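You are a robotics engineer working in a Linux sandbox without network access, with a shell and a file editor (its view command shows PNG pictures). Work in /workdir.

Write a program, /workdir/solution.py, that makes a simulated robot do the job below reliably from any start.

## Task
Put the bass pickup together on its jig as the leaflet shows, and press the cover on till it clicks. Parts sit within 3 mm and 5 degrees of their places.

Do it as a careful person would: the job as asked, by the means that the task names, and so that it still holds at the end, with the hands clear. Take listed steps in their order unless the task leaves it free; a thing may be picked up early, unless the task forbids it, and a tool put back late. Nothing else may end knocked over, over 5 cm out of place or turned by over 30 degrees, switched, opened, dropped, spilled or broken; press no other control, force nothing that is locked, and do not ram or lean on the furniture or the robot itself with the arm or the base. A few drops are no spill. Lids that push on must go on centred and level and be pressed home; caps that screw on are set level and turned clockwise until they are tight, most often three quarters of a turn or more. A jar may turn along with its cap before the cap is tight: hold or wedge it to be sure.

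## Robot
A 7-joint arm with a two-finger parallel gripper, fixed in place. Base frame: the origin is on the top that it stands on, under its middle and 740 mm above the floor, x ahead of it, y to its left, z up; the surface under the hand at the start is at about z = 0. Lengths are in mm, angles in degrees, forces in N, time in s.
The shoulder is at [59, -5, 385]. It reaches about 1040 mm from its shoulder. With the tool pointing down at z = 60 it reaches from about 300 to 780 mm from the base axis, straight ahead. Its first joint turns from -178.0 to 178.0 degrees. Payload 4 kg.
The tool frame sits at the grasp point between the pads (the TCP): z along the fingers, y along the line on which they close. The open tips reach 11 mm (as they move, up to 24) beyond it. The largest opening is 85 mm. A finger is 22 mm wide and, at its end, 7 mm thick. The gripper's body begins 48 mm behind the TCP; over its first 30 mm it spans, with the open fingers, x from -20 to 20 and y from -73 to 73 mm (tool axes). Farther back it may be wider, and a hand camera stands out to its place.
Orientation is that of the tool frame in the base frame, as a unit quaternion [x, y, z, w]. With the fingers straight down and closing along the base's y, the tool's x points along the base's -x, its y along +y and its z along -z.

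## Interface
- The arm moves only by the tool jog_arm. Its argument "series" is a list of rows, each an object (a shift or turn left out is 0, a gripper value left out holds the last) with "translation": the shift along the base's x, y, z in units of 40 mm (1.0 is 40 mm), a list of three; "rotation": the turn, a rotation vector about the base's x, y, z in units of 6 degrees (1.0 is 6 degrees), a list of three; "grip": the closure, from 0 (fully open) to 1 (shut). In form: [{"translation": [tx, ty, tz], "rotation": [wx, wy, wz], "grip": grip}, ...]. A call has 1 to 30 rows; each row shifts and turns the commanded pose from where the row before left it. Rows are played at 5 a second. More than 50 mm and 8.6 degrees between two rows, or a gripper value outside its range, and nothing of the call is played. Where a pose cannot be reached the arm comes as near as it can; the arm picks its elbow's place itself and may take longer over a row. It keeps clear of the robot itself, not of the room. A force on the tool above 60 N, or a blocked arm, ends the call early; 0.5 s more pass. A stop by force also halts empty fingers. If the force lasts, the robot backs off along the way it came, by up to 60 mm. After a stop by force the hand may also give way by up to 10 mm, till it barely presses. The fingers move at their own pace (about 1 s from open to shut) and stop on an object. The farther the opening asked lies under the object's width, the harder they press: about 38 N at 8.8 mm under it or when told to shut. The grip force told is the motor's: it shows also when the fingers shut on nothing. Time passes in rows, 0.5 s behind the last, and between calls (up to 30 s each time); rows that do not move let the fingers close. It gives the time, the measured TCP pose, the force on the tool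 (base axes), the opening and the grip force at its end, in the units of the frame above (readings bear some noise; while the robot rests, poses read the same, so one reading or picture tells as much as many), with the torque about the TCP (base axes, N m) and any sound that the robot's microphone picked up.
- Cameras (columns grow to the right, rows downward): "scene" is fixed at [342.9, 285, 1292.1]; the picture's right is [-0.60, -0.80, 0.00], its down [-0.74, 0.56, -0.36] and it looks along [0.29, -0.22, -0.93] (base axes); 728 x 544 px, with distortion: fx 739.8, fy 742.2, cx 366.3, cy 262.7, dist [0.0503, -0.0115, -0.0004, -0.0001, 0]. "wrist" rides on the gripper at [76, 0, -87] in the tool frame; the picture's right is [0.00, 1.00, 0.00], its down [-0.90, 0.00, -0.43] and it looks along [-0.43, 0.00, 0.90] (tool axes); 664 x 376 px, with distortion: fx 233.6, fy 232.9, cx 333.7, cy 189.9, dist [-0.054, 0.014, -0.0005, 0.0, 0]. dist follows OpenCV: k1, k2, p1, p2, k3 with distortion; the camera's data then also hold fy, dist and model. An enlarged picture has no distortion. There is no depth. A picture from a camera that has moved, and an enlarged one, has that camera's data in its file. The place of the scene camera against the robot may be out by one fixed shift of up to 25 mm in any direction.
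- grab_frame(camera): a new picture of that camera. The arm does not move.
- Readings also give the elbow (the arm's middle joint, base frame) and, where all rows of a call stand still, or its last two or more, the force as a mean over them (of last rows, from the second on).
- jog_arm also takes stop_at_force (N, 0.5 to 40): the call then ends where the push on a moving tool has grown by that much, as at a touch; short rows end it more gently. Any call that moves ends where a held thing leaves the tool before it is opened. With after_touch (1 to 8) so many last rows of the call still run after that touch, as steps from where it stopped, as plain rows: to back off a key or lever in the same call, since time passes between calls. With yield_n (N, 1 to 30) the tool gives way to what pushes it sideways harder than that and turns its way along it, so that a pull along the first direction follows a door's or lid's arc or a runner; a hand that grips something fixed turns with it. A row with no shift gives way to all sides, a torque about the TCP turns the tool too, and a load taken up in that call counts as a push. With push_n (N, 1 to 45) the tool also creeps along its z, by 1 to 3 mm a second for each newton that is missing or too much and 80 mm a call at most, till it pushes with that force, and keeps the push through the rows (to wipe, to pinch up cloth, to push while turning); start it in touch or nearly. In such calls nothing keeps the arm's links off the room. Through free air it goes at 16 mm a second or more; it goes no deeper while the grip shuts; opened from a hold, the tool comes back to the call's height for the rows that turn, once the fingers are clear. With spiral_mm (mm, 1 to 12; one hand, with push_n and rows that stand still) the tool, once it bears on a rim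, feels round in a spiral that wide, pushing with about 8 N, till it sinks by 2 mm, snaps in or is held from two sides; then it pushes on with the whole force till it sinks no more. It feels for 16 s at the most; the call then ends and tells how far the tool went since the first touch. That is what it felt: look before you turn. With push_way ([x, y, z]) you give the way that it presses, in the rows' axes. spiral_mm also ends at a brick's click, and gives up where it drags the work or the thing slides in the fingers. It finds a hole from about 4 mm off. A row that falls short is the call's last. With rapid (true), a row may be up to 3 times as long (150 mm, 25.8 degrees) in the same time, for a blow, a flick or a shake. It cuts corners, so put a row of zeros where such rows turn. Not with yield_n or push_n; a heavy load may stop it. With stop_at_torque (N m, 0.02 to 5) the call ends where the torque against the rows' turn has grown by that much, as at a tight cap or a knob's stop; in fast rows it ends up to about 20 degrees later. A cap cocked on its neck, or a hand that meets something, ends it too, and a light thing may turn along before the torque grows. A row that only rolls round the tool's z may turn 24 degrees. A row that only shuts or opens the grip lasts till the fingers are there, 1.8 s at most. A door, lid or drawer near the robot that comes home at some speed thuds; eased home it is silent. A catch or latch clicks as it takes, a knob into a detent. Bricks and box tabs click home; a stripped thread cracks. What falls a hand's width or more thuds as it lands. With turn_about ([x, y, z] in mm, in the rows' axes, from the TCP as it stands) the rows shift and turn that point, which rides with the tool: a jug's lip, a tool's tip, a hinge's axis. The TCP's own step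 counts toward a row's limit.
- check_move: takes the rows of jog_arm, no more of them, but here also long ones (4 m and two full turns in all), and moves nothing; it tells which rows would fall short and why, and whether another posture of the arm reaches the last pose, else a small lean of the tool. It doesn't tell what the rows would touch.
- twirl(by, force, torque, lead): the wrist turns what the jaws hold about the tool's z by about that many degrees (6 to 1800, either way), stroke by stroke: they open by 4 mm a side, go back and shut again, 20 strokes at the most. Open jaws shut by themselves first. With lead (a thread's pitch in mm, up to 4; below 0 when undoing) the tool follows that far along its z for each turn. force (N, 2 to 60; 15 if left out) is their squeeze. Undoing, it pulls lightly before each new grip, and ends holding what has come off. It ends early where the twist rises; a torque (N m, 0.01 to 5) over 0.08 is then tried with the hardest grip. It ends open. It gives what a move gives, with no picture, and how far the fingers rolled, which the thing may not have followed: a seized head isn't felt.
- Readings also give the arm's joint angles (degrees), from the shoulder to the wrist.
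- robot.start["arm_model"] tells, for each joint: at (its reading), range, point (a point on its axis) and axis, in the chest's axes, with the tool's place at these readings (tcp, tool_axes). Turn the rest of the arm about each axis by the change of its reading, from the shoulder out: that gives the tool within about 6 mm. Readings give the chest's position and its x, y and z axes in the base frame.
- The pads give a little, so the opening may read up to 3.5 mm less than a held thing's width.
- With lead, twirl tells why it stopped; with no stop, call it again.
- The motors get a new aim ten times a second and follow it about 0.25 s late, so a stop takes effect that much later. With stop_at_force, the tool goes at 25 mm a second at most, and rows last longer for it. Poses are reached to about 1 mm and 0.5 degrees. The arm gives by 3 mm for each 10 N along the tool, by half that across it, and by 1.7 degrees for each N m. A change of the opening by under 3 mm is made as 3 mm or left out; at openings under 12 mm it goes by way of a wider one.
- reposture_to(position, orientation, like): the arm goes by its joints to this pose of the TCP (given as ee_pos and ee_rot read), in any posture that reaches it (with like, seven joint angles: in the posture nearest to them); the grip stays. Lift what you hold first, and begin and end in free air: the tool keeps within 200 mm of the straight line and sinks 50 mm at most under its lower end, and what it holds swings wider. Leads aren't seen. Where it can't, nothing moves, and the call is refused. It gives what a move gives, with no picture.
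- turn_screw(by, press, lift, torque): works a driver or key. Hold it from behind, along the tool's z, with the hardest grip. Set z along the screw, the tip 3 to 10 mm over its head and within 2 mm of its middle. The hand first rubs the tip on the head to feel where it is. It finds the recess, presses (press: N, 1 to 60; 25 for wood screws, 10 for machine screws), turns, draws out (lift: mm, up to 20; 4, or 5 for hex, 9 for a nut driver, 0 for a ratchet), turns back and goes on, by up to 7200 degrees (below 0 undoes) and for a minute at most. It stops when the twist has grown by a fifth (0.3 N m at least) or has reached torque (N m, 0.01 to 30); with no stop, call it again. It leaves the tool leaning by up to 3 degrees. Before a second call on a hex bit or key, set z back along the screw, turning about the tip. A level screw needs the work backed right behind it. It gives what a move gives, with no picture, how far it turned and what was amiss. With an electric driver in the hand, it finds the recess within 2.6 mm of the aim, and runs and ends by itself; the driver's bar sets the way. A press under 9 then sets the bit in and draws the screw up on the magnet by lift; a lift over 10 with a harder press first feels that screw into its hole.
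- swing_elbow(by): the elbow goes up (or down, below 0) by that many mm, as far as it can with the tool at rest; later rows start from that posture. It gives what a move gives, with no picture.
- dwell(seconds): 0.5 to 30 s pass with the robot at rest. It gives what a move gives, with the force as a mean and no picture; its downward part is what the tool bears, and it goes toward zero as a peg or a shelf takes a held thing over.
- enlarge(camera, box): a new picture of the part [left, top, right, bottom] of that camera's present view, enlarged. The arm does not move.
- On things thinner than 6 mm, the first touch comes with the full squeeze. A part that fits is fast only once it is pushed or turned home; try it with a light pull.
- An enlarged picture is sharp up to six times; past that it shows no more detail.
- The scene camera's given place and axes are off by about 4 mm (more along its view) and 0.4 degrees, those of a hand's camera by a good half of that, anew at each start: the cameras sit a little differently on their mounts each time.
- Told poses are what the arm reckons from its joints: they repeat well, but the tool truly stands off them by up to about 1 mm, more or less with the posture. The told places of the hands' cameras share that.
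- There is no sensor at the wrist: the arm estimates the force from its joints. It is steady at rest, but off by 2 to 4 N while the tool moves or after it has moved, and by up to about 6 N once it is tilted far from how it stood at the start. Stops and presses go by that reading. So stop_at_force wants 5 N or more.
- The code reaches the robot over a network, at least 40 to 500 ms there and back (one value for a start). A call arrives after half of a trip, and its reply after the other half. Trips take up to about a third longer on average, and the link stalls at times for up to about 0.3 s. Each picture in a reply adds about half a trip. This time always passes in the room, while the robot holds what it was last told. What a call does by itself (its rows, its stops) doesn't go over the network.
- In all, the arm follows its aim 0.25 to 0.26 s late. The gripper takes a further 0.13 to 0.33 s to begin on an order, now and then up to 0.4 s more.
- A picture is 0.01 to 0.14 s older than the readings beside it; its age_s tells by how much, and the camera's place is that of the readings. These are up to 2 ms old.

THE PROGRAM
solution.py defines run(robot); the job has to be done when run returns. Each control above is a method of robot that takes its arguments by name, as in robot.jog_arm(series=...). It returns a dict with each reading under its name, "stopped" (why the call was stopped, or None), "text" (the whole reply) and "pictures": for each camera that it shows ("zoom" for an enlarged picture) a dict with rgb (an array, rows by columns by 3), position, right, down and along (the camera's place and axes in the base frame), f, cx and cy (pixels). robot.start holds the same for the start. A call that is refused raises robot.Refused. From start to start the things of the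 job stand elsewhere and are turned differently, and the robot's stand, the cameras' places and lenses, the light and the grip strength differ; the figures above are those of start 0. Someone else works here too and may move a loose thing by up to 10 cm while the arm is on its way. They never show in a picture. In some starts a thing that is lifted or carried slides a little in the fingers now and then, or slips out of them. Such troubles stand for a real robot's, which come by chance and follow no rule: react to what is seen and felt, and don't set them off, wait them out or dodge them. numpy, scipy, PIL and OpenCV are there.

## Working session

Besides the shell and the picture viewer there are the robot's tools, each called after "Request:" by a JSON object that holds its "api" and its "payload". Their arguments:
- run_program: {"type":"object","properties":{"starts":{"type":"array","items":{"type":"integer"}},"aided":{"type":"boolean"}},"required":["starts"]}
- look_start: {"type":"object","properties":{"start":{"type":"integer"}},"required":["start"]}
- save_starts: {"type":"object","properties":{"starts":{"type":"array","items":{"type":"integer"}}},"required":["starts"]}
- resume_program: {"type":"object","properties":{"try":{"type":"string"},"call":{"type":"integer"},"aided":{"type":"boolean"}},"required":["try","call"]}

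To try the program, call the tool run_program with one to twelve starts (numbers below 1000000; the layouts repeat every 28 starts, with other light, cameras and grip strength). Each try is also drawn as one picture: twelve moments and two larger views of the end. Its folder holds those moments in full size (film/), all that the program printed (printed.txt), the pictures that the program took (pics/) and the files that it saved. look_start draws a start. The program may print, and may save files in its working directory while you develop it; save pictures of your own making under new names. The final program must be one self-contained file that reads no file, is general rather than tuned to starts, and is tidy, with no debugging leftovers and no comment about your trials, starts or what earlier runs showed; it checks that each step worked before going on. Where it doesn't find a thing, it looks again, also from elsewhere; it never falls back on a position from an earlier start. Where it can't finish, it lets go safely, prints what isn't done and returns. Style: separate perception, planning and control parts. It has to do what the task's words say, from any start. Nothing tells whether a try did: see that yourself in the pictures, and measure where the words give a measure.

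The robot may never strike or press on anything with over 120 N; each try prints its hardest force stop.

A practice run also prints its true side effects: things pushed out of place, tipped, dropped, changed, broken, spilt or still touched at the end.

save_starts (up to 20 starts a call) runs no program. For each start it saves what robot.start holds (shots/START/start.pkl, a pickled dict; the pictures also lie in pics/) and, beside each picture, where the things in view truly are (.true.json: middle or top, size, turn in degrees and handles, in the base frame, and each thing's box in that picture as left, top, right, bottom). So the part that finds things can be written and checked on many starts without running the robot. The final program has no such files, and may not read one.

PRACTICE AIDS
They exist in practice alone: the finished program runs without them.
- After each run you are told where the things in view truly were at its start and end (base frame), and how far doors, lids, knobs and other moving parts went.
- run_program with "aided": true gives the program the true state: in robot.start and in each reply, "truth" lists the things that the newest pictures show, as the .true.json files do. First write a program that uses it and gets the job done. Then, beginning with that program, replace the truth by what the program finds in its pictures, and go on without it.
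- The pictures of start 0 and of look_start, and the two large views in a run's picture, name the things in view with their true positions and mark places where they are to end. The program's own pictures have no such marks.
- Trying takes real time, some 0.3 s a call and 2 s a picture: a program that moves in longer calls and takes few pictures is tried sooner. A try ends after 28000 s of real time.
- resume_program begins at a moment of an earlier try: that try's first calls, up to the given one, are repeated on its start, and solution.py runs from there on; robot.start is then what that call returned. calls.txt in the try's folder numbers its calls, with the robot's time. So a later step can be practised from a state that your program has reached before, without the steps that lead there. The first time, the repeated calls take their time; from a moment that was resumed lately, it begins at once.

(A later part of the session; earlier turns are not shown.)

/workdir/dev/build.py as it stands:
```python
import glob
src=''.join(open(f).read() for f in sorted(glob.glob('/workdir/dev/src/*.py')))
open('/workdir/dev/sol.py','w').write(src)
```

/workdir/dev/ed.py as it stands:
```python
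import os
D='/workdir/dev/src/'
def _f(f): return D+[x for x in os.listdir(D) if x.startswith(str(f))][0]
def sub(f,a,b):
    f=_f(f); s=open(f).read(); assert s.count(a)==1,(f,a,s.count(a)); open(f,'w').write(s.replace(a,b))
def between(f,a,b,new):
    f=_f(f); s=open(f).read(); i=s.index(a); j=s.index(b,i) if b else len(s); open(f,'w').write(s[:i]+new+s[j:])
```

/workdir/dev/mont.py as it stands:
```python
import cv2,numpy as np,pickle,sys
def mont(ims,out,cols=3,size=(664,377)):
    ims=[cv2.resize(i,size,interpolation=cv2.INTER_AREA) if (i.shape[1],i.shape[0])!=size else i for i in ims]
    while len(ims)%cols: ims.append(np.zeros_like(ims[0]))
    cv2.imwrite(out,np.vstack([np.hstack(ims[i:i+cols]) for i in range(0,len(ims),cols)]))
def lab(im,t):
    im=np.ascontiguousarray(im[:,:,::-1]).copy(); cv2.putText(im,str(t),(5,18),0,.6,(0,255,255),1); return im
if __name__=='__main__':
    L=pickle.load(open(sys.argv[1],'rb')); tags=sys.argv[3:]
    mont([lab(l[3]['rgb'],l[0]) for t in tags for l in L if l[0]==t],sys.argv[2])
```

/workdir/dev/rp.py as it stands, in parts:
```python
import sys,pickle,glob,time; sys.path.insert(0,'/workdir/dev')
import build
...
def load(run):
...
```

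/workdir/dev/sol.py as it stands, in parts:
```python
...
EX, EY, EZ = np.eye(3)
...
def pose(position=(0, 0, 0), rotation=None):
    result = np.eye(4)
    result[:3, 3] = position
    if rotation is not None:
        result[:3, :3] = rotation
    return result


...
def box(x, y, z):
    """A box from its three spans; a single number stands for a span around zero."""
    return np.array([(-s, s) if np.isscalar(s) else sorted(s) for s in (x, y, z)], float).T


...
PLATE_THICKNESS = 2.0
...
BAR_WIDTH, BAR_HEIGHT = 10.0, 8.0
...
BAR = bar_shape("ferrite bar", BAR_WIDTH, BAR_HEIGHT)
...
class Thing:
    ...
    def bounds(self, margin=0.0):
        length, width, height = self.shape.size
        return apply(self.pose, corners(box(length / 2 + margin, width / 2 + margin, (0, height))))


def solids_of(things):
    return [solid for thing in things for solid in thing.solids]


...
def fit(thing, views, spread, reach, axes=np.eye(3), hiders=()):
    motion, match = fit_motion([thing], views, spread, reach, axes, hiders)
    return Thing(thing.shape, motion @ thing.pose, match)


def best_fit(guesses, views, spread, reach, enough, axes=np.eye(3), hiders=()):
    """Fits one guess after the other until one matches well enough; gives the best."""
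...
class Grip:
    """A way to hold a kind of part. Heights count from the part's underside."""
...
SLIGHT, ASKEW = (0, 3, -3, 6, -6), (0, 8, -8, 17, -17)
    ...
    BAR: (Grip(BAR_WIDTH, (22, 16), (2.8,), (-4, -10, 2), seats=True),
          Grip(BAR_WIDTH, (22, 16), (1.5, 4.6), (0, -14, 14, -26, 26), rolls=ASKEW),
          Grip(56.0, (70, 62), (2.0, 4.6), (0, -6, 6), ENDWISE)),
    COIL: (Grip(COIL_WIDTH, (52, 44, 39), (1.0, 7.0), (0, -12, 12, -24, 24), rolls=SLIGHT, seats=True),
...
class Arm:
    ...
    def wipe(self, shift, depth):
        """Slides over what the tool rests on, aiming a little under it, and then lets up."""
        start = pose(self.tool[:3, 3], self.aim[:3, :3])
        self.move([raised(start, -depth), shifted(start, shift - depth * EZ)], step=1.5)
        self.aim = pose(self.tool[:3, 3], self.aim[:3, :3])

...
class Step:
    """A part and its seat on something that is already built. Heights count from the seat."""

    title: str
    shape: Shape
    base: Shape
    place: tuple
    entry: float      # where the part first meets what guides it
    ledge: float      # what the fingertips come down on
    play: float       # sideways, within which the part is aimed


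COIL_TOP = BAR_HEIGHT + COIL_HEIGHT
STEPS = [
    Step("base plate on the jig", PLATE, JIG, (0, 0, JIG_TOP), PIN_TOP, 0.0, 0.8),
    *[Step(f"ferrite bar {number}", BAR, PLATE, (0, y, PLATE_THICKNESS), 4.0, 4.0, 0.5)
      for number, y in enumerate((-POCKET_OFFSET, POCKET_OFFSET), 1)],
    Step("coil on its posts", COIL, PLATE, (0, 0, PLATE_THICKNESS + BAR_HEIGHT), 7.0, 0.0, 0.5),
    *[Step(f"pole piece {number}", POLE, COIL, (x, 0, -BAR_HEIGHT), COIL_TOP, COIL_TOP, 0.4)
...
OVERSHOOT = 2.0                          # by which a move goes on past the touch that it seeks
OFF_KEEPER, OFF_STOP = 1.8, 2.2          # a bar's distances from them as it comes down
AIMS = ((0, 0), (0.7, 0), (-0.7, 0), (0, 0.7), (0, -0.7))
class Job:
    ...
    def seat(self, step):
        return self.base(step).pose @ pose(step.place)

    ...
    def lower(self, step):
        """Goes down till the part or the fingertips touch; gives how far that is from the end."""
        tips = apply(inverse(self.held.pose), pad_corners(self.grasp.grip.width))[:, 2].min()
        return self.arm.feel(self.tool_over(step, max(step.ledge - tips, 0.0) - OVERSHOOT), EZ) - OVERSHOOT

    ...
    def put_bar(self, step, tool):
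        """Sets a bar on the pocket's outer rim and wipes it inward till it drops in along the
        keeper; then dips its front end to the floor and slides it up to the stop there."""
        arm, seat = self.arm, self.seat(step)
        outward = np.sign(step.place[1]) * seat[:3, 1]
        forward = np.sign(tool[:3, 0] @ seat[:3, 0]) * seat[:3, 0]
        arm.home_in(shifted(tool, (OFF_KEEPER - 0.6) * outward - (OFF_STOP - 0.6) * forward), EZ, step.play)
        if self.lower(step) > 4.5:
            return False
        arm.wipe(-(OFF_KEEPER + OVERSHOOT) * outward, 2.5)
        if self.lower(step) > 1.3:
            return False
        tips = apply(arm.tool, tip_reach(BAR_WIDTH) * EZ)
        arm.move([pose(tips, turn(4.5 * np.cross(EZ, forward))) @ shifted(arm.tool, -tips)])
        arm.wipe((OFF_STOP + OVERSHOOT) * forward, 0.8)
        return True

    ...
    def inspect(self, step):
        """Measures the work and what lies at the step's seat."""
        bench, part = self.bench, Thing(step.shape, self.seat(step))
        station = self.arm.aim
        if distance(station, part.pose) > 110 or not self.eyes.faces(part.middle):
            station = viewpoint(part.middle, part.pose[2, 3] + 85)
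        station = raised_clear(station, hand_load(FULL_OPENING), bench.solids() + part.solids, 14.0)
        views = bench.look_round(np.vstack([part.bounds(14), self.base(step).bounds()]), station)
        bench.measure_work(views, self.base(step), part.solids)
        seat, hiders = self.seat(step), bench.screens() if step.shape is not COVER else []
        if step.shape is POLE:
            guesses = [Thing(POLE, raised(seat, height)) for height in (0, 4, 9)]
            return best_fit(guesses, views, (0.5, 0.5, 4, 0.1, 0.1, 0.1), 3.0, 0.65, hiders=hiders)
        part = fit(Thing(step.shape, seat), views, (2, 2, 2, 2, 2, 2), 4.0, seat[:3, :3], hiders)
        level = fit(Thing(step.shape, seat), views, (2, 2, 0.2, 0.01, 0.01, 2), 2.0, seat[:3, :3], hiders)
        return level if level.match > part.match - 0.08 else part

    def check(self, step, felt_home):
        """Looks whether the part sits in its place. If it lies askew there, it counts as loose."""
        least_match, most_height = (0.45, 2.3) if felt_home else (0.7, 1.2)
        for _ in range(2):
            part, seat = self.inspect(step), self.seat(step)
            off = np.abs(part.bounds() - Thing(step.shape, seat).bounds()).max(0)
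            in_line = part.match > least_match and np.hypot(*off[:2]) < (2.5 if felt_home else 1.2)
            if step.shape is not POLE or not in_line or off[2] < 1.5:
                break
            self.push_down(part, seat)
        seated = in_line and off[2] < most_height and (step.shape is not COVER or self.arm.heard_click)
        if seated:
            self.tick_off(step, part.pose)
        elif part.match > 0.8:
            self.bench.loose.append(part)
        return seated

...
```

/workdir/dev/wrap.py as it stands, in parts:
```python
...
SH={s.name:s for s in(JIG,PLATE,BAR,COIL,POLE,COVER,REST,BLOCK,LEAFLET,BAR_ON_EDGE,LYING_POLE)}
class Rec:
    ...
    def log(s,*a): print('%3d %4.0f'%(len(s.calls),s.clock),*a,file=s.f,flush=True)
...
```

View /workdir/v/a.png

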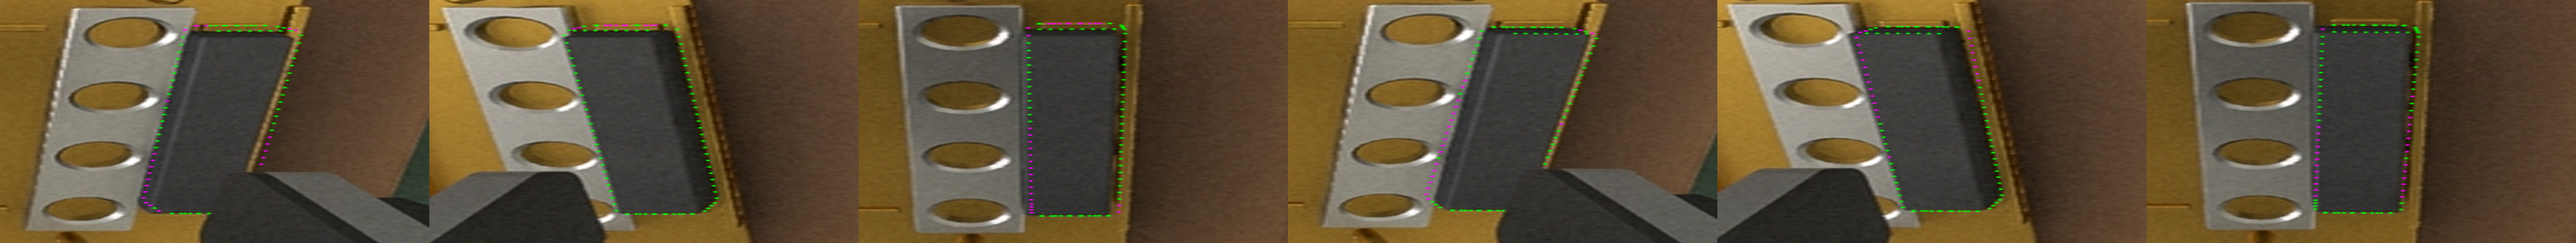

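```bash
cd /workdir; cat > /tmp/e.py <<'EOF'
import sys; sys.path.insert(0,'/workdir/dev')
from ed import sub, between
sub(80,"OFF_KEEPER, OFF_STOP = 1.8, 2.2 ","OFF_KEEPER, OFF_STOP = 1.8, 3.2 ")
sub(80,'''        arm.wipe(-(OFF_KEEPER + OVERSHOOT) * outward, 2.5)
        if self.lower(step) > 1.3:
''','''        arm.wipe(-(OFF_KEEPER + 1.5 * OVERSHOOT) * outward, 2.5)
        if self.lower(step) > 2.2:
''')
sub(80,'''    play: float       # sideways, within which the part is aimed
''','''    play: float       # sideways, within which the part is aimed
    slack: float = 2.5   # sideways, within which it has to be seen in the end
''')
sub(80,"(0, y, PLATE_THICKNESS), 4.0, 4.0, 0.5)","(0, y, PLATE_THICKNESS), 4.0, 4.0, 0.5, slack=1.7)")
sub(80,"< (2.5 if felt_home else 1.2)","< (step.slack if felt_home else 1.2)")
sub(80,'''        level = fit(Thing(step.shape, seat), views, (2, 2, 0.2, 0.01, 0.01, 2), 2.0, seat[:3, :3], hiders)
        return level if level.match > part.match - 0.08 else part
''','''        guesses = [Thing(step.shape, seat @ pose(shift * EX)) for shift in (0, -0.8, 0.8)]
        level = best_fit(guesses, views, (2, 2, 0.3, 0.01, 0.01, 2), 1.6, 0.9, seat[:3, :3], hiders)
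        return level if level.match > part.match - (0.15 if step.shape is BAR else 0.08) else part
''')
sub(50,'''          Grip(BAR_WIDTH, (22, 16), (1.5, 4.6), (0, -14, 14, -26, 26), rolls=ASKEW),
''','''          Grip(BAR_WIDTH, (22, 16), (1.7, 4.6), (0, -14, 14, -26, 26), rolls=ASKEW, sink=1.2),
''')
EOF
python3 /tmp/e.py; python3 dev/build.py; cat > dev/t14.py <<'EOF'
"""Replays the level and free fits of each inspection of a bar."""
import sys; sys.path.insert(0,'/workdir/dev')
from rp import *
import re
for run in sys.argv[1:]:
    V,T,calls=load(run); F=pickle.load(open(glob.glob(f'/workdir/runs/{run}*')[0]+'/fits.pkl','rb')); step=None; o=[]
    for l in open(glob.glob(f'/workdir/runs/{run}*')[0]+'/log.txt'):
        if '=====' in l: step=[s for s in STEPS if s.title in l][0]
        if ' inspect ' in l and step.shape is BAR:
            k=int(l.split()[0]); fs=[f for f in F if f[0]==k]; built=[Thing(SH[n],p) for n,p in [f for f in fs if f[1][0][0]=='jig'][-1][1]]
            built[1].pose=[f for f in fs if f[1][0][0]=='base plate'][-1][1][0][1]
            views=[V[i] for i in V if i<=k][-3:]; seat=built[1].pose@pose(step.place); hiders=solids_of(built)+[(built[1].pose,box(36,19,(0,6.5)))]
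            part=fit(Thing(BAR,seat),views,(2,)*6,4.0,seat[:3,:3],hiders)
            level=best_fit([Thing(BAR,seat@pose(s*EX)) for s in(0,-.8,.8)],views,(2,2,.3,.01,.01,2),1.6,.9,seat[:3,:3],hiders)
            d=lambda t:'%.2f(%.1f %.1f)'%(t.match,np.hypot(*np.abs(t.bounds()-Thing(BAR,seat).bounds()).max(0)[:2]),np.abs(t.bounds()-Thing(BAR,seat).bounds()).max(0)[2])
            o.append('%d L%s F%s'%(k,d(level),d(part)))
    print(run,' | '.join(o))
EOF
python3 dev/t14.py 036_start36 036_start35 036_start31 036_start32 036_start39 032_start0 032_start1 025_start13
```

```text
036_start36 126 L0.80(1.0 0.0) F0.88(2.6 2.7) | 170 L0.95(0.7 0.0) F0.92(1.1 1.3) | 209 L0.82(0.8 0.1) F0.78(2.1 2.1)
036_start35 112 L0.58(1.0 0.2) F0.84(3.9 1.2) | 139 L0.50(0.7 0.1) F0.52(4.6 2.6) | 189 L0.87(0.6 0.1) F0.87(0.6 0.2) | 227 L0.96(0.7 0.1) F0.77(2.9 2.8)
036_start31 139 L0.80(0.7 0.2) F0.84(0.7 0.5) | 177 L0.92(0.7 0.2) F0.92(0.7 0.5)
036_start32 144 L0.79(0.5 0.1) F0.85(2.4 2.3) | 182 L0.86(0.7 0.1) F0.79(1.6 2.2)
036_start39 106 L0.82(0.6 0.1) F0.83(1.8 2.4) | 142 L0.78(0.8 0.0) F0.85(1.7 1.8)
032_start0 107 L0.87(0.9 0.0) F0.85(2.4 2.5) | 152 L0.97(0.8 0.1) F0.81(2.2 2.1)
032_start1 116 L0.80(0.7 0.1) F0.76(2.5 2.1) | 160 L0.70(0.8 0.2) F0.77(0.6 0.8)
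025_start13 165 L0.84(0.8 0.1) F0.71(0.6 0.6) | 206 L0.83(0.7 0.1) F0.89(0.4 1.1)
```

```bash
cd /workdir; ls; ls dev dev/src; cat solution.py; wc -l dev/src/*.py dev/sol.py; ls runs | tail -20
```

```text
dev
pics
runs
shots
solution.py
start0
v
dev:
__pycache__
barstat.py
build.py
calls.py
col.py
ed.py
exp_bar.py
exp_drop.py
exp_grip.py
fing.py
geo.pkl
geo.py
jigcal.py
lib0.py
mont.py
padfit.py
rect.py
rp.py
rpics.py
show.py
sol.py
sol_wrap.py
src
src_v1
src_v2
src_v3
src_v4
t1.py
t10.py
t11.py
t12.py
t13.py
t14.py
t2.py
t3.py
t4.py
t5.py
t6.py
t7.py
t8.py
t9.py
t_det.py
wrap.py

dev/src:
00_head.py
10_geometry.py
20_models.py
30_vision.py
35_detect.py
40_eyes.py
50_planning.py
60_control.py
70_bench.py
80_job.py
import sys; sys.path.insert(0,'/workdir/dev')
import wrap
def run(robot): wrap.main(robot, limit=9)
    13 dev/src/00_head.py
    95 dev/src/10_geometry.py
   297 dev/src/20_models.py
   219 dev/src/30_vision.py
   421 dev/src/35_detect.py
    61 dev/src/40_eyes.py
   281 dev/src/50_planning.py
   131 dev/src/60_control.py
   247 dev/src/70_bench.py
   309 dev/src/80_job.py
  2074 dev/sol.py
  4148 total
032_start0
032_start1
032_start6
033_start6
033_start8
034_start31
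034_start32
034_start35
034_start36
034_start37
034_start38
034_start39
034_start40
035_start32
036_start31
036_start32
036_start35
036_start36
036_start38
036_start39
```

```bash
cd /workdir; python3 dev/build.py; cat dev/src/00*.py dev/src/10*.py dev/src/20*.py
```

```text
"""Puts a bass pickup together on its jig: plate, two bars, coil, four pole pieces, cover.

The file has these parts: geometry, models of the parts and the hand, perception (finds and
measures things in pictures), planning (grasps and paths), control (moves the arm) and the job.
"""

import contextlib
import itertools
from dataclasses import dataclass

import cv2
import numpy as np
from scipy.spatial.transform import Rotation


# ======================================================================================
# Geometry: poses are 4 x 4 matrices, lengths are mm, angles are degrees
# ======================================================================================

EX, EY, EZ = np.eye(3)


def turn(vector):
    """Rotation matrix of a rotation vector."""
    return cv2.Rodrigues(np.radians(np.asarray(vector, float)))[0]


def turn_vector(matrix):
    return Rotation.from_matrix(matrix).as_rotvec(degrees=True)


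def pose(position=(0, 0, 0), rotation=None):
    result = np.eye(4)
    result[:3, 3] = position
    if rotation is not None:
        result[:3, :3] = rotation
    return result


def flat_pose(x, y, z=0.0, yaw=0.0):
    return pose((x, y, z), turn((0, 0, yaw)))


def spin(vector):
    return pose(rotation=turn(vector))


def shifted(frame, offset):
    """The pose moved along the base axes."""
    return pose(offset) @ frame


def raised(frame, height):
    return shifted(frame, height * EZ)


def inverse(frame):
    return pose(-frame[:3, :3].T @ frame[:3, 3], frame[:3, :3].T)


def apply(frame, points):
    return np.asarray(points, float) @ frame[:3, :3].T + frame[:3, 3]


def unit(vectors):
    return vectors / np.maximum(np.linalg.norm(vectors, axis=-1, keepdims=True), 1e-9)


def dot(a, b):
    return np.einsum("...i,...i->...", a, b)


def wrap(angle, period=360.0):
    return (angle + period / 2) % period - period / 2


def heading(vector):
    return float(np.degrees(np.arctan2(vector[1], vector[0])))


def yaw_of(frame):
    return heading(frame[:3, 0])


def tilt_of(frame):
    return float(np.degrees(np.arccos(np.clip(frame[2, 2], -1, 1))))


def distance(a, b):
    return float(np.linalg.norm(a[:3, 3] - b[:3, 3]))


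def angle_between(a, b):
    return float(np.linalg.norm(turn_vector(a[:3, :3] @ b[:3, :3].T)))


def levelled(frame, z=None):
    x, y, height = frame[:3, 3]
    return flat_pose(x, y, height if z is None else z, yaw_of(frame))


def box(x, y, z):
    """A box from its three spans; a single number stands for a span around zero."""
    return np.array([(-s, s) if np.isscalar(s) else sorted(s) for s in (x, y, z)], float).T


def corners(block):
    return np.array(list(itertools.product(*block.T)))


# ======================================================================================
# Models: a part's origin is the middle of its underside and its x runs along its length
# ======================================================================================

JIG_TOP = 20.0
PIN_TOP = 8.0
PLATE_THICKNESS = 2.0
KEEPER_TOP, KEEPER_WIDTH = 6.0, 12.6
POST_TOP = 17.0
POCKET_OFFSET = 11.9
BAR_WIDTH, BAR_HEIGHT = 10.0, 8.0
COIL_WIDTH, COIL_HEIGHT = 32.0, 13.6
POLE_RADIUS, POLE_LENGTH = 4.0, 26.0
POLE_PLACES = (-28.5, -9.5, 9.5, 28.5)
COVER_WIDTH, COVER_HEIGHT = 43.0, 24.5
REST_TOP, RAIL_TOP = 8.0, 14.0
LEAFLET_SLOPE = 63.0


class Shape:
    """The edges of a thing, to look for in pictures, and the boxes that it fills.

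    An edge point has a tangent, the normals of the two faces that meet there and the radius
    by which it is rounded. It shows where it is the outline, and a crease shows from all sides.
    """

    def __init__(self, name, size):
        self.name, self.size = name, np.array(size, float)
        self.blocks = []
        self.point, self.tangent, self.face_a, self.face_b = np.zeros((4, 0, 3))
        self.radius, self.crease, self.owner = np.zeros((3, 0))

    def add_block(self, x, y, z):
        self.blocks.append(box(x, y, z))

    def add_edge(self, points, tangent, face_a, face_b, radius=0.0, crease=False):
        """Adds points of an edge of the block that was added last."""
        values = dict(point=points - radius * (face_a + face_b), tangent=tangent, face_a=face_a,
                      face_b=face_b, radius=radius, crease=crease, owner=len(self.blocks) - 1)
        for name, value in values.items():
            old = getattr(self, name)
            new = np.broadcast_to(value, (len(points),) + old.shape[1:])
            setattr(self, name, np.concatenate([old, new]))

    def add_rim(self, outline, z, face=1, radius=0.0, crease=False):
        points, normals = outline
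        self.add_edge(points + z * EZ, np.cross(EZ, normals), face * EZ, normals, radius, crease)

    def add_slab(self, length, width, height, corner=0.0, radius=0.0, spacing=3.0):
        self.add_block(length / 2, width / 2, (0, height))
        outline = rectangle(length / 2, width / 2, corner, spacing)
        self.add_rim(outline, height, 1, radius)
        self.add_rim(outline, 0.0, -1, radius)

    def contour(self, eye):
        """The edge points as they are seen from a place, and which of them show."""
        sight = eye - self.point
        sees_a, sees_b = dot(self.face_a, sight) > 0, dot(self.face_b, sight) > 0
        outward = unit(np.cross(self.tangent, sight))
        outward *= np.sign(dot(outward, self.face_a + self.face_b))[:, None]
        points = self.point + self.radius[:, None] * outward
        shows = (sees_a != sees_b) | (sees_a & sees_b & (self.crease > 0))
        for index, block in enumerate(self.blocks):
            shows &= (self.owner == index) | ~crosses(block, points, eye)
        return points, shows


def crosses(block, points, eye):
    """Whether the lines from the points to the eye pass through the block."""
    way = eye - points
    span = (block[:, None] - points) / np.where(np.abs(way) < 1e-9, 1e-9, way)
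    enter, leave = span.min(0).max(1), span.max(0).min(1)
    return np.maximum(enter, 0.002) < np.minimum(leave, 1.0)


def rectangle(half_x, half_y, corner, spacing):
    """Points and outward normals round a rectangle with rounded corners."""
    points, normals = [], []
    for side in range(4):
        out, along = (half_x, half_y) if side % 2 == 0 else (half_y, half_x)
        reach = along - max(corner, 1.2)
        steps = np.linspace(-reach, reach, max(6, int(2 * reach / spacing)))
        arc = np.radians(np.linspace(0, 90, int(corner / 2) + 2)[1:-1])
        fan = np.c_[np.cos(arc), np.sin(arc), 0 * arc]
        quarter = turn((0, 0, 90 * side)).T
        points += [(out * EX + np.outer(steps, EY)) @ quarter,
                   (fan * corner + (out - corner, along - corner, 0)) @ quarter]
        normals += [np.tile(EX, (len(steps), 1)) @ quarter, fan @ quarter]
    return np.vstack(points), np.vstack(normals)


def circle(x, radius, count, hole=True):
    arc = np.arange(count) * 2 * np.pi / count
    fan = np.c_[np.cos(arc), np.sin(arc), 0 * arc]
    return fan * radius + x * EX, -fan if hole else fan


def part_of(outline, keep):
    points, normals = outline
    chosen = keep(points)
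    return points[chosen], normals[chosen]


def jig_shape():
    shape = Shape("jig", (170, 80, JIG_TOP))
    shape.add_slab(170.3, 80.4, JIG_TOP, corner=1.9, radius=2.1, spacing=4.0)
    for end in (-1, 1):
        shape.add_block((end * 85, end * 107), 12.1, (0, 3.4))
        shape.add_rim(part_of(rectangle(107, 12.1, 0, 3.0), lambda p: end * p[:, 0] > 88), 3.4, crease=True)
        shape.add_block((end * 90, end * 101), 5.5, (0, 8))
        shape.add_block((end * 54, end * 58), 2, (JIG_TOP, JIG_TOP + PIN_TOP))
    return shape


def plate_shape():
    shape = Shape("base plate", (126, 38, KEEPER_TOP))
    shape.add_block(63, 19, (0, PLATE_THICKNESS))
    ends = part_of(rectangle(63.1, 19, 5.3, 2.5), lambda p: np.abs(p[:, 0]) > 38)
    shape.add_rim(ends, PLATE_THICKNESS, crease=True)
    for end in (-1, 1):
        shape.add_rim(circle(end * 56, 2.2, 12), PLATE_THICKNESS, crease=True)
    shape.add_block(36, KEEPER_WIDTH / 2, (PLATE_THICKNESS, KEEPER_TOP))
    shape.add_rim(rectangle(36.05, KEEPER_WIDTH / 2, 0, 3.0), KEEPER_TOP, crease=True)
    for side in (-1, 1):
        shape.add_block(36, (side * 17.5, side * 19), (PLATE_THICKNESS, 5))
        rail = np.outer(np.linspace(-33, 33, 16), EX) + (0, side * 19, 5)
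        shape.add_edge(rail, EX, EZ, side * EY, crease=True)
        shape.add_block((side * 39, side * 42), 1.5, (PLATE_THICKNESS, POST_TOP))
    return shape


def bar_shape(name, width, height):
    shape = Shape(name, (56, width, height))
    shape.add_slab(56, width - 0.1, height, radius=0.4, spacing=2.0)
    for end, side in itertools.product((-1, 1), repeat=2):
        upright = np.outer(np.linspace(1.5, height - 1.5, 4), EZ) + (end * 28, side * (width / 2 - 0.05), 0)
        shape.add_edge(upright, EZ, end * EX, side * EY, 0.4)
    for end, face in itertools.product((-1, 1), repeat=2):
        across = np.outer(np.linspace(-0.38, 0.38, 8), width * EY) + (end * 28, 0, (1 + face) * height / 2)
        shape.add_edge(across, EY, end * EX, face * EZ, 0.4, crease=True)
    return shape


def coil_shape():
    shape = Shape("coil", (91, COIL_WIDTH, COIL_HEIGHT))
    shape.add_slab(91.3, COIL_WIDTH - 0.1, COIL_HEIGHT, corner=8.9)
    for x in POLE_PLACES:
        shape.add_rim(circle(x, 4.12, 14), COIL_HEIGHT - 0.4, crease=True)
    for end in (-1, 1):
        shape.add_rim(circle(end * 40.6, 1.75, 8), COIL_HEIGHT - 0.4, crease=True)
    return shape


def pole_shape():
    shape = Shape("pole piece", (8, 8, POLE_LENGTH))
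    shape.add_block(POLE_RADIUS, POLE_RADIUS, (0, POLE_LENGTH))
    shape.add_rim(circle(0, 3.2, 24, hole=False), POLE_LENGTH, crease=True)
    shape.add_rim(circle(0, POLE_RADIUS, 24, hole=False), 0.9, -1)
    for quarter in range(4):
        face_a, face_b, _ = turn((0, 0, 90 * quarter + 37)).T
        line = np.outer(np.linspace(3, 23, 12), EZ) + POLE_RADIUS * (face_a + face_b)
        shape.add_edge(line, EZ, face_a, face_b, POLE_RADIUS)
    return shape


def lying_pole_shape():
    shape = Shape("fallen pole piece", (POLE_LENGTH, 8, 8))
    shape.add_block(POLE_LENGTH / 2, POLE_RADIUS, (0, 2 * POLE_RADIUS))
    return shape


def cover_shape():
    shape = Shape("cover", (97, COVER_WIDTH, COVER_HEIGHT))
    shape.add_slab(97.1, COVER_WIDTH + 0.2, COVER_HEIGHT, corner=4.3, radius=1.3)
    for x in POLE_PLACES:
        shape.add_rim(circle(x, 4.5, 14), COVER_HEIGHT)
        shape.add_rim(circle(x, 4.5, 14), COVER_HEIGHT - 2.1, -1)
    return shape


def rest_shape():
    shape = Shape("parts rest", (140, 150, REST_TOP))
    shape.add_slab(140.3, 150.5, REST_TOP - 0.3, radius=0.8, spacing=6.0)
    for side in (-1, 1):
        shape.add_block((side * 12, side * 18), (-65, -5), (REST_TOP, RAIL_TOP))
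        shape.add_block((side * 24, side * 32), (22, 58), (REST_TOP, 16))
    return shape


def drilled_block_shape():
    shape = Shape("drilled block", (120, 40, 14))
    shape.add_slab(121, 40.5, 13.3, radius=0.8, spacing=4.0)
    for x in (-42, -14, 14, 42):
        shape.add_rim(circle(x, 4.3, 10), 13.3, crease=True)
    return shape


def leaflet_shape():
    """The printed sheet: x along its lower edge, y up the sheet, z out of it."""
    shape = Shape("leaflet", (420, 297, 0))
    shape.add_block(210, (0, 297), (-170, 0))
    points, normals = rectangle(210, 148.5, 0, 8.0)
    sides = part_of((points + 148.5 * EY, normals), lambda p: p[:, 1] < 150)
    shape.add_rim(sides, 0.0, crease=True)
    return shape


JIG, REST, BLOCK, LEAFLET = jig_shape(), rest_shape(), drilled_block_shape(), leaflet_shape()
PLATE, COIL, POLE, COVER = plate_shape(), coil_shape(), pole_shape(), cover_shape()
BAR = bar_shape("ferrite bar", BAR_WIDTH, BAR_HEIGHT)
BAR_ON_EDGE = bar_shape("ferrite bar on its edge", BAR_HEIGHT, BAR_WIDTH)
LYING_POLE = lying_pole_shape()
FALLEN = {BAR_ON_EDGE: BAR, LYING_POLE: POLE}


@dataclass(eq=False)
class Thing:
    shape: Shape
    pose: np.ndarray
    match: float = 0.0

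    @property
    def kind(self):
        return FALLEN.get(self.shape, self.shape)

    @property
    def middle(self):
        return apply(self.pose, self.shape.size[2] / 2 * EZ)

    @property
    def top(self):
        return apply(self.pose, self.shape.size[2] * EZ)

    @property
    def solids(self):
        return [(self.pose, block) for block in self.shape.blocks]

    def bounds(self, margin=0.0):
        length, width, height = self.shape.size
        return apply(self.pose, corners(box(length / 2 + margin, width / 2 + margin, (0, height))))


def solids_of(things):
    return [solid for thing in things for solid in thing.solids]


FULL_OPENING = 85.2
PAD_HALF_WIDTH, PAD_THICKNESS, PAD_LENGTH, PAD_CORNER = 11.0, 6.6, 37.6, 3.0


def tip_reach(gap):
    """How far the fingertips stand beyond the TCP; the fingers swing on a link."""
    return float(np.sqrt(57.5 ** 2 - (gap / 2 - 5.5) ** 2) - 33.0)


def pad_blocks(gap):
    tip = tip_reach(gap)
    return [box(PAD_HALF_WIDTH - inset, (side * gap / 2, side * (gap / 2 + PAD_THICKNESS)),
                (tip - PAD_LENGTH, tip - PAD_CORNER + inset)) for side in (-1, 1) for inset in (0, PAD_CORNER)]


def pad_corners(gap):
    return np.vstack([corners(block) for block in pad_blocks(gap)])


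def pads_shape(gap):
    """The edges of the open pads that the hand's camera sees: rubber on a light grey body."""
    shape, tip, near = Shape("pads", (0, 0, 0)), tip_reach(gap), PAD_HALF_WIDTH
    lengthwise = np.outer(np.linspace(tip - 34, tip - 7, 16), EZ)
    for side in (-1, 1):
        rubber, body = side * (gap / 2 + 0.05) * EY, side * (gap / 2 + 1.57) * EY
        across = body + np.outer(np.linspace(0.8, 4.2, 8), side * EY)
        shape.add_edge(lengthwise + body + near * EX, EZ, EX, -EZ, crease=True)
        shape.add_edge(lengthwise + body + (near, side * 5.07, 0), EZ, EX, -EZ, crease=True)
        shape.add_edge(lengthwise + rubber - near * EX, EZ, EX, -EZ, crease=True)
        shape.add_edge(np.outer(np.linspace(-5, 5, 10), EX) + rubber + tip * EZ, EX, EX, -EZ, crease=True)
        shape.add_edge(across + (near, 0, tip), EY, EX, EZ, radius=5.0)
        shape.add_edge(across + (near, 0, tip - PAD_LENGTH), EY, EX, -EZ, crease=True)
    return shape


def finger_blocks(gap):
    """The pads, their backs, the links and the palm, in the tool frame."""
    tip, inner = tip_reach(gap), gap / 2
    blocks = pad_blocks(gap) + [box(20, 73, (-85, tip - 62))]
    for side in (-1, 1):
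        blocks.append(box(9, (side * (inner + 6), side * (inner + 13)), (tip - 40, tip - 9)))
        blocks.append(box(19, (side * inner, side * (inner + 40)), (tip - 62, tip - 37)))
    return blocks


def hand_blocks(gap):
    """The fingers, the gripper's body, the camera and the wrist, in the tool frame."""
    return finger_blocks(gap) + [box(42, 66, (-150, -75)), box((30, 104), 28, (-130, -64)),
                                 box(50, 50, (-360, -150)), box(92, 50, (-235, -145))]
```

```bash
cd /workdir; cat dev/src/30*.py
```

```text
# ======================================================================================
# Perception: pictures
# ======================================================================================

# Colours against the green mat: log(red / green), log(blue / green), their spreads, and the
# range of log(green).
COLOURS = {
    "mat": (0.00, 0.00, 0.06, 0.06, (-1.0, 0.45)),
    "walnut": (0.52, -0.13, 0.08, 0.10, (-0.7, 0.15)),
    "beech": (0.43, -0.19, 0.07, 0.08, (0.1, 0.75)),
    "brass": (0.48, -0.72, 0.14, 0.24, (-0.6, 1.1)),
    "black": (0.24, 0.15, 0.09, 0.10, (-1.6, -0.05)),
    "cream": (0.30, -0.03, 0.06, 0.06, (0.35, 1.1)),
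    "paper": (0.25, 0.08, 0.07, 0.08, (0.45, 1.5)),
}


class View:
    """A picture without distortion, with the camera's place and what blocks its sight."""

    def __init__(self, picture):
        self.focal = float(picture["f"])
        self.centre = np.array([picture["cx"], picture["cy"]], float)
        axes = np.array([picture["right"], picture["down"], picture["along"]], float).T
        self.pose = pose(picture["position"], Rotation.from_matrix(axes).as_matrix())
        self.hiders = []
        self.rgb = self._undistorted(picture).astype(np.float32)
        self.size = np.array(self.rgb.shape[1::-1])
        self.smooth = cv2.GaussianBlur(self.rgb, (0, 0), 0.6 if "dist" in picture else 1.0)
        self.shine = np.log(self.smooth[..., 2] + 8.0)   # steel stands out most in blue

    def _undistorted(self, picture):
        rgb = np.ascontiguousarray(picture["rgb"])
        if picture.get("dist") is None:
            return rgb
        (cx, cy), f = self.centre, self.focal
        lens = np.array([[f, 0, cx], [0, picture.get("fy", f), cy], [0, 0, 1]])
        ideal = np.array([[f, 0, cx], [0, f, cy], [0, 0, 1]])
        maps = cv2.initUndistortRectifyMap(lens, np.array(picture["dist"], float), None, ideal,
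                                           rgb.shape[1::-1], cv2.CV_32FC1)
        return cv2.remap(rgb, *maps, cv2.INTER_CUBIC, borderMode=cv2.BORDER_REPLICATE)

    @property
    def eye(self):
        return self.pose[:3, 3]

    def local(self, points):
        return apply(inverse(self.pose), points)

    def pixels(self, local):
        return local[..., :2] / np.maximum(local[..., 2:], 1.0) * self.focal + self.centre

    def contains(self, pixels, border=3):
        return np.all((pixels > border) & (pixels < self.size - 1 - border), axis=-1)

    def shows(self, points, hiders=()):
        """Which of the points lie in the picture with nothing in front of them."""
        local = self.local(points)
        free = self.contains(self.pixels(local)) & (local[:, 2] > 20)
        for frame, block in self.hiders + list(hiders):
            back = inverse(frame)
            free &= ~crosses(block, apply(back, points), apply(back, self.eye))
        return free

    def free_mask(self):
        mask = np.ones(self.rgb.shape[:2], np.uint8)
        for frame, block in self.hiders:
            outline = self.pixels(self.local(apply(frame, corners(block))))
            cv2.fillConvexPoly(mask, cv2.convexHull(np.clip(outline, -4e3, 4e3).astype(np.int32)), 0)
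        return cv2.erode(mask, np.ones((5, 5), np.uint8), borderValue=0).astype(np.float32)

    def relative_colours(self):
        """The picture divided by the mat's colour, which takes out exposure and colour cast."""
        rgb = self.rgb + 4.0
        soft = cv2.blur(rgb, (5, 5))[::3, ::3].reshape(-1, 3)
        redness = soft[:, 0] / soft[:, 1]
        lit = soft[:, 1] > 30
        greenest = np.percentile(redness[lit], 3) if lit.any() else 1.0
        mat = lit & (redness < greenest + 0.08) & (soft[:, 2] < soft[:, 1])
        return rgb / (np.median(soft[mat], axis=0) if mat.any() else np.median(soft, axis=0))


def sample(image, pixels):
    flat = pixels.reshape(len(pixels), -1, 2).astype(np.float32)
    values = cv2.remap(image, flat, None, cv2.INTER_LINEAR, borderMode=cv2.BORDER_REPLICATE)
    return values.reshape(pixels.shape[:-1] + image.shape[2:])


def likeness(colours, name):
    """From 0 to 1: how much colours that are relative to the mat look like a material."""
    red, blue, red_spread, blue_spread, (dark, light) = COLOURS[name]
    r, g, b = np.moveaxis(np.log(np.maximum(colours, 1e-3)), -1, 0)
    off = ((r - g - red) / red_spread) ** 2 + ((b - g - blue) / blue_spread) ** 2
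    off += ((g - np.clip(g, dark, light)) / 0.08) ** 2
    return (1 / (1 + (off / 2.5) ** 3)).astype(np.float32)


# ======================================================================================
# Perception: fitting models to the edges in pictures
# ======================================================================================

@dataclass
class Edges:
    """Model points and, for each, the plane through the eye in which its edge was found."""

    view: View
    points: np.ndarray
    normals: np.ndarray
    found: np.ndarray
    grain: float

    def misfit(self, motion=np.eye(4)):
        return dot(self.normals, apply(motion, self.points) - self.view.eye)


def find_edges(view, things, reach, hiders=()):
    """Looks across each visible model edge, up to `reach` mm, for the nearest clear step."""
    points, tangents = [], []
    for thing in things:
        outline, shows = thing.shape.contour(apply(inverse(thing.pose), view.eye))
        outline = apply(thing.pose, outline)
        others = solids_of(other for other in things if other is not thing)
        shows &= view.shows(outline, list(hiders) + others)
        points.append(outline[shows])
        tangents.append(thing.shape.tangent[shows] @ thing.pose[:3, :3].T)
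    points, tangents = np.vstack(points), np.vstack(tangents)
    if len(points) < 6:
        return None
    local = view.local(points)
    grain = float(np.median(local[:, 2])) / view.focal
    pixels = view.pixels(local)
    along = unit(view.pixels(view.local(points + 0.1 * tangents)) - pixels)
    across = along[:, ::-1] * (1, -1)
    span = int(np.clip(reach / grain, 2, 60))
    offsets = np.arange(-span - 2, span + 3)
    stagger = np.array([-1, 0, 1]) * np.clip(0.4 / grain, 0.7, 3.0)
    grid = (pixels[:, None, None] + along[:, None, None] * stagger[:, None, None]
            + across[:, None, None] * offsets[:, None])
    profile = sample(view.smooth, grid).mean(1)
    step = np.linalg.norm(profile[:, 2:] - profile[:, :-2], axis=2)
    step /= profile.mean((1, 2))[:, None] + 25.0
    before, here, after = step[:, :-2], step[:, 1:-1], step[:, 2:]
    peaks = here * (here >= before) * (here >= after)
    best = np.arange(len(points)), (peaks * np.exp(-(offsets[2:-2] / span) ** 2)).argmax(1)
    bend = np.minimum(before[best] - 2 * here[best] + after[best], -1e-6)
    shift = offsets[2:-2][best[1]] + np.clip(0.5 * (before[best] - after[best]) / bend, -0.5, 0.5)
    seen = pixels + across * shift[:, None]
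    rays = np.c_[(seen - view.centre) / view.focal, np.ones(len(seen))]
    normals = unit(np.cross(rays, np.c_[along, 0 * shift])) @ view.pose[:3, :3].T
    return Edges(view, points, normals, (peaks[best] > 0.045) & view.contains(seen), grain)


def edge_weights(edges, misfit, reach):
    scale = max(0.25 * reach, 0.6 * edges.grain)
    return edges.found / (1 + (misfit / scale) ** 2) ** 2 / (0.2 + edges.grain) ** 2


def match_of(all_edges):
    """The share of the visible model edges that lie on edges in the pictures."""
    hits = sum(np.sum(e.found & (np.abs(e.misfit()) < 0.22 + 0.55 * e.grain)) / e.grain ** 2
               for e in all_edges)
    count = sum(len(e.points) / e.grain ** 2 for e in all_edges)
    return float(hits / count) if count else 0.0


def narrowing(reach):
    """Search widths from the given one down to a fine one."""
    return np.geomspace(max(reach, 0.9), 0.7, 3 + int(reach > 1.6) + 2 * int(reach > 3.5))


def fit_motion(things, views, spread, reach, axes=np.eye(3), hiders=(), pivot=None):
    """The one rigid motion that lays the things on their edges, and how well they then match.

    `spread` tells how far the shifts along `axes` and the turns about them may be trusted to go.
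    """
    pivot = things[0].middle if pivot is None else pivot
    stiffness = np.diag(np.asarray(spread, float) ** -2)
    change, motion = np.zeros(6), np.eye(4)

    def moved_edges(width):
        moved = [Thing(thing.shape, motion @ thing.pose) for thing in things]
        return [e for e in (find_edges(view, moved, width, hiders) for view in views) if e]

    for width in narrowing(reach):
        all_edges = moved_edges(width)
        centre = apply(motion, pivot)
        rows = [(e, e.misfit(), np.c_[e.normals @ axes,
                                      np.radians(np.cross(e.points - centre, e.normals) @ axes)])
                for e in all_edges]
        step = np.zeros(6)
        for softness in (3.0, 2.0, 1.0, 1.0):
            matrix, vector = stiffness.copy(), stiffness @ change
            for edges, misfit, slope in rows:
                weights = edge_weights(edges, misfit + slope @ step, width * softness)
                matrix += slope.T @ (slope * weights[:, None])
                vector += slope.T @ (weights * misfit)
            step = -np.linalg.solve(matrix, vector)
        change += step
        motion = pose(pivot + axes @ change[:3], turn(axes @ change[3:])) @ pose(-pivot)
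    return motion, match_of(moved_edges(0.7))


def fit(thing, views, spread, reach, axes=np.eye(3), hiders=()):
    motion, match = fit_motion([thing], views, spread, reach, axes, hiders)
    return Thing(thing.shape, motion @ thing.pose, match)


def best_fit(guesses, views, spread, reach, enough, axes=np.eye(3), hiders=()):
    """Fits one guess after the other until one matches well enough; gives the best."""
    best = None
    for guess in guesses:
        result = fit(guess, views, spread, reach, axes, hiders)
        if best is None or result.match > best.match + 0.02:
            best = result
        if best.match >= enough:
            break
    return best
```

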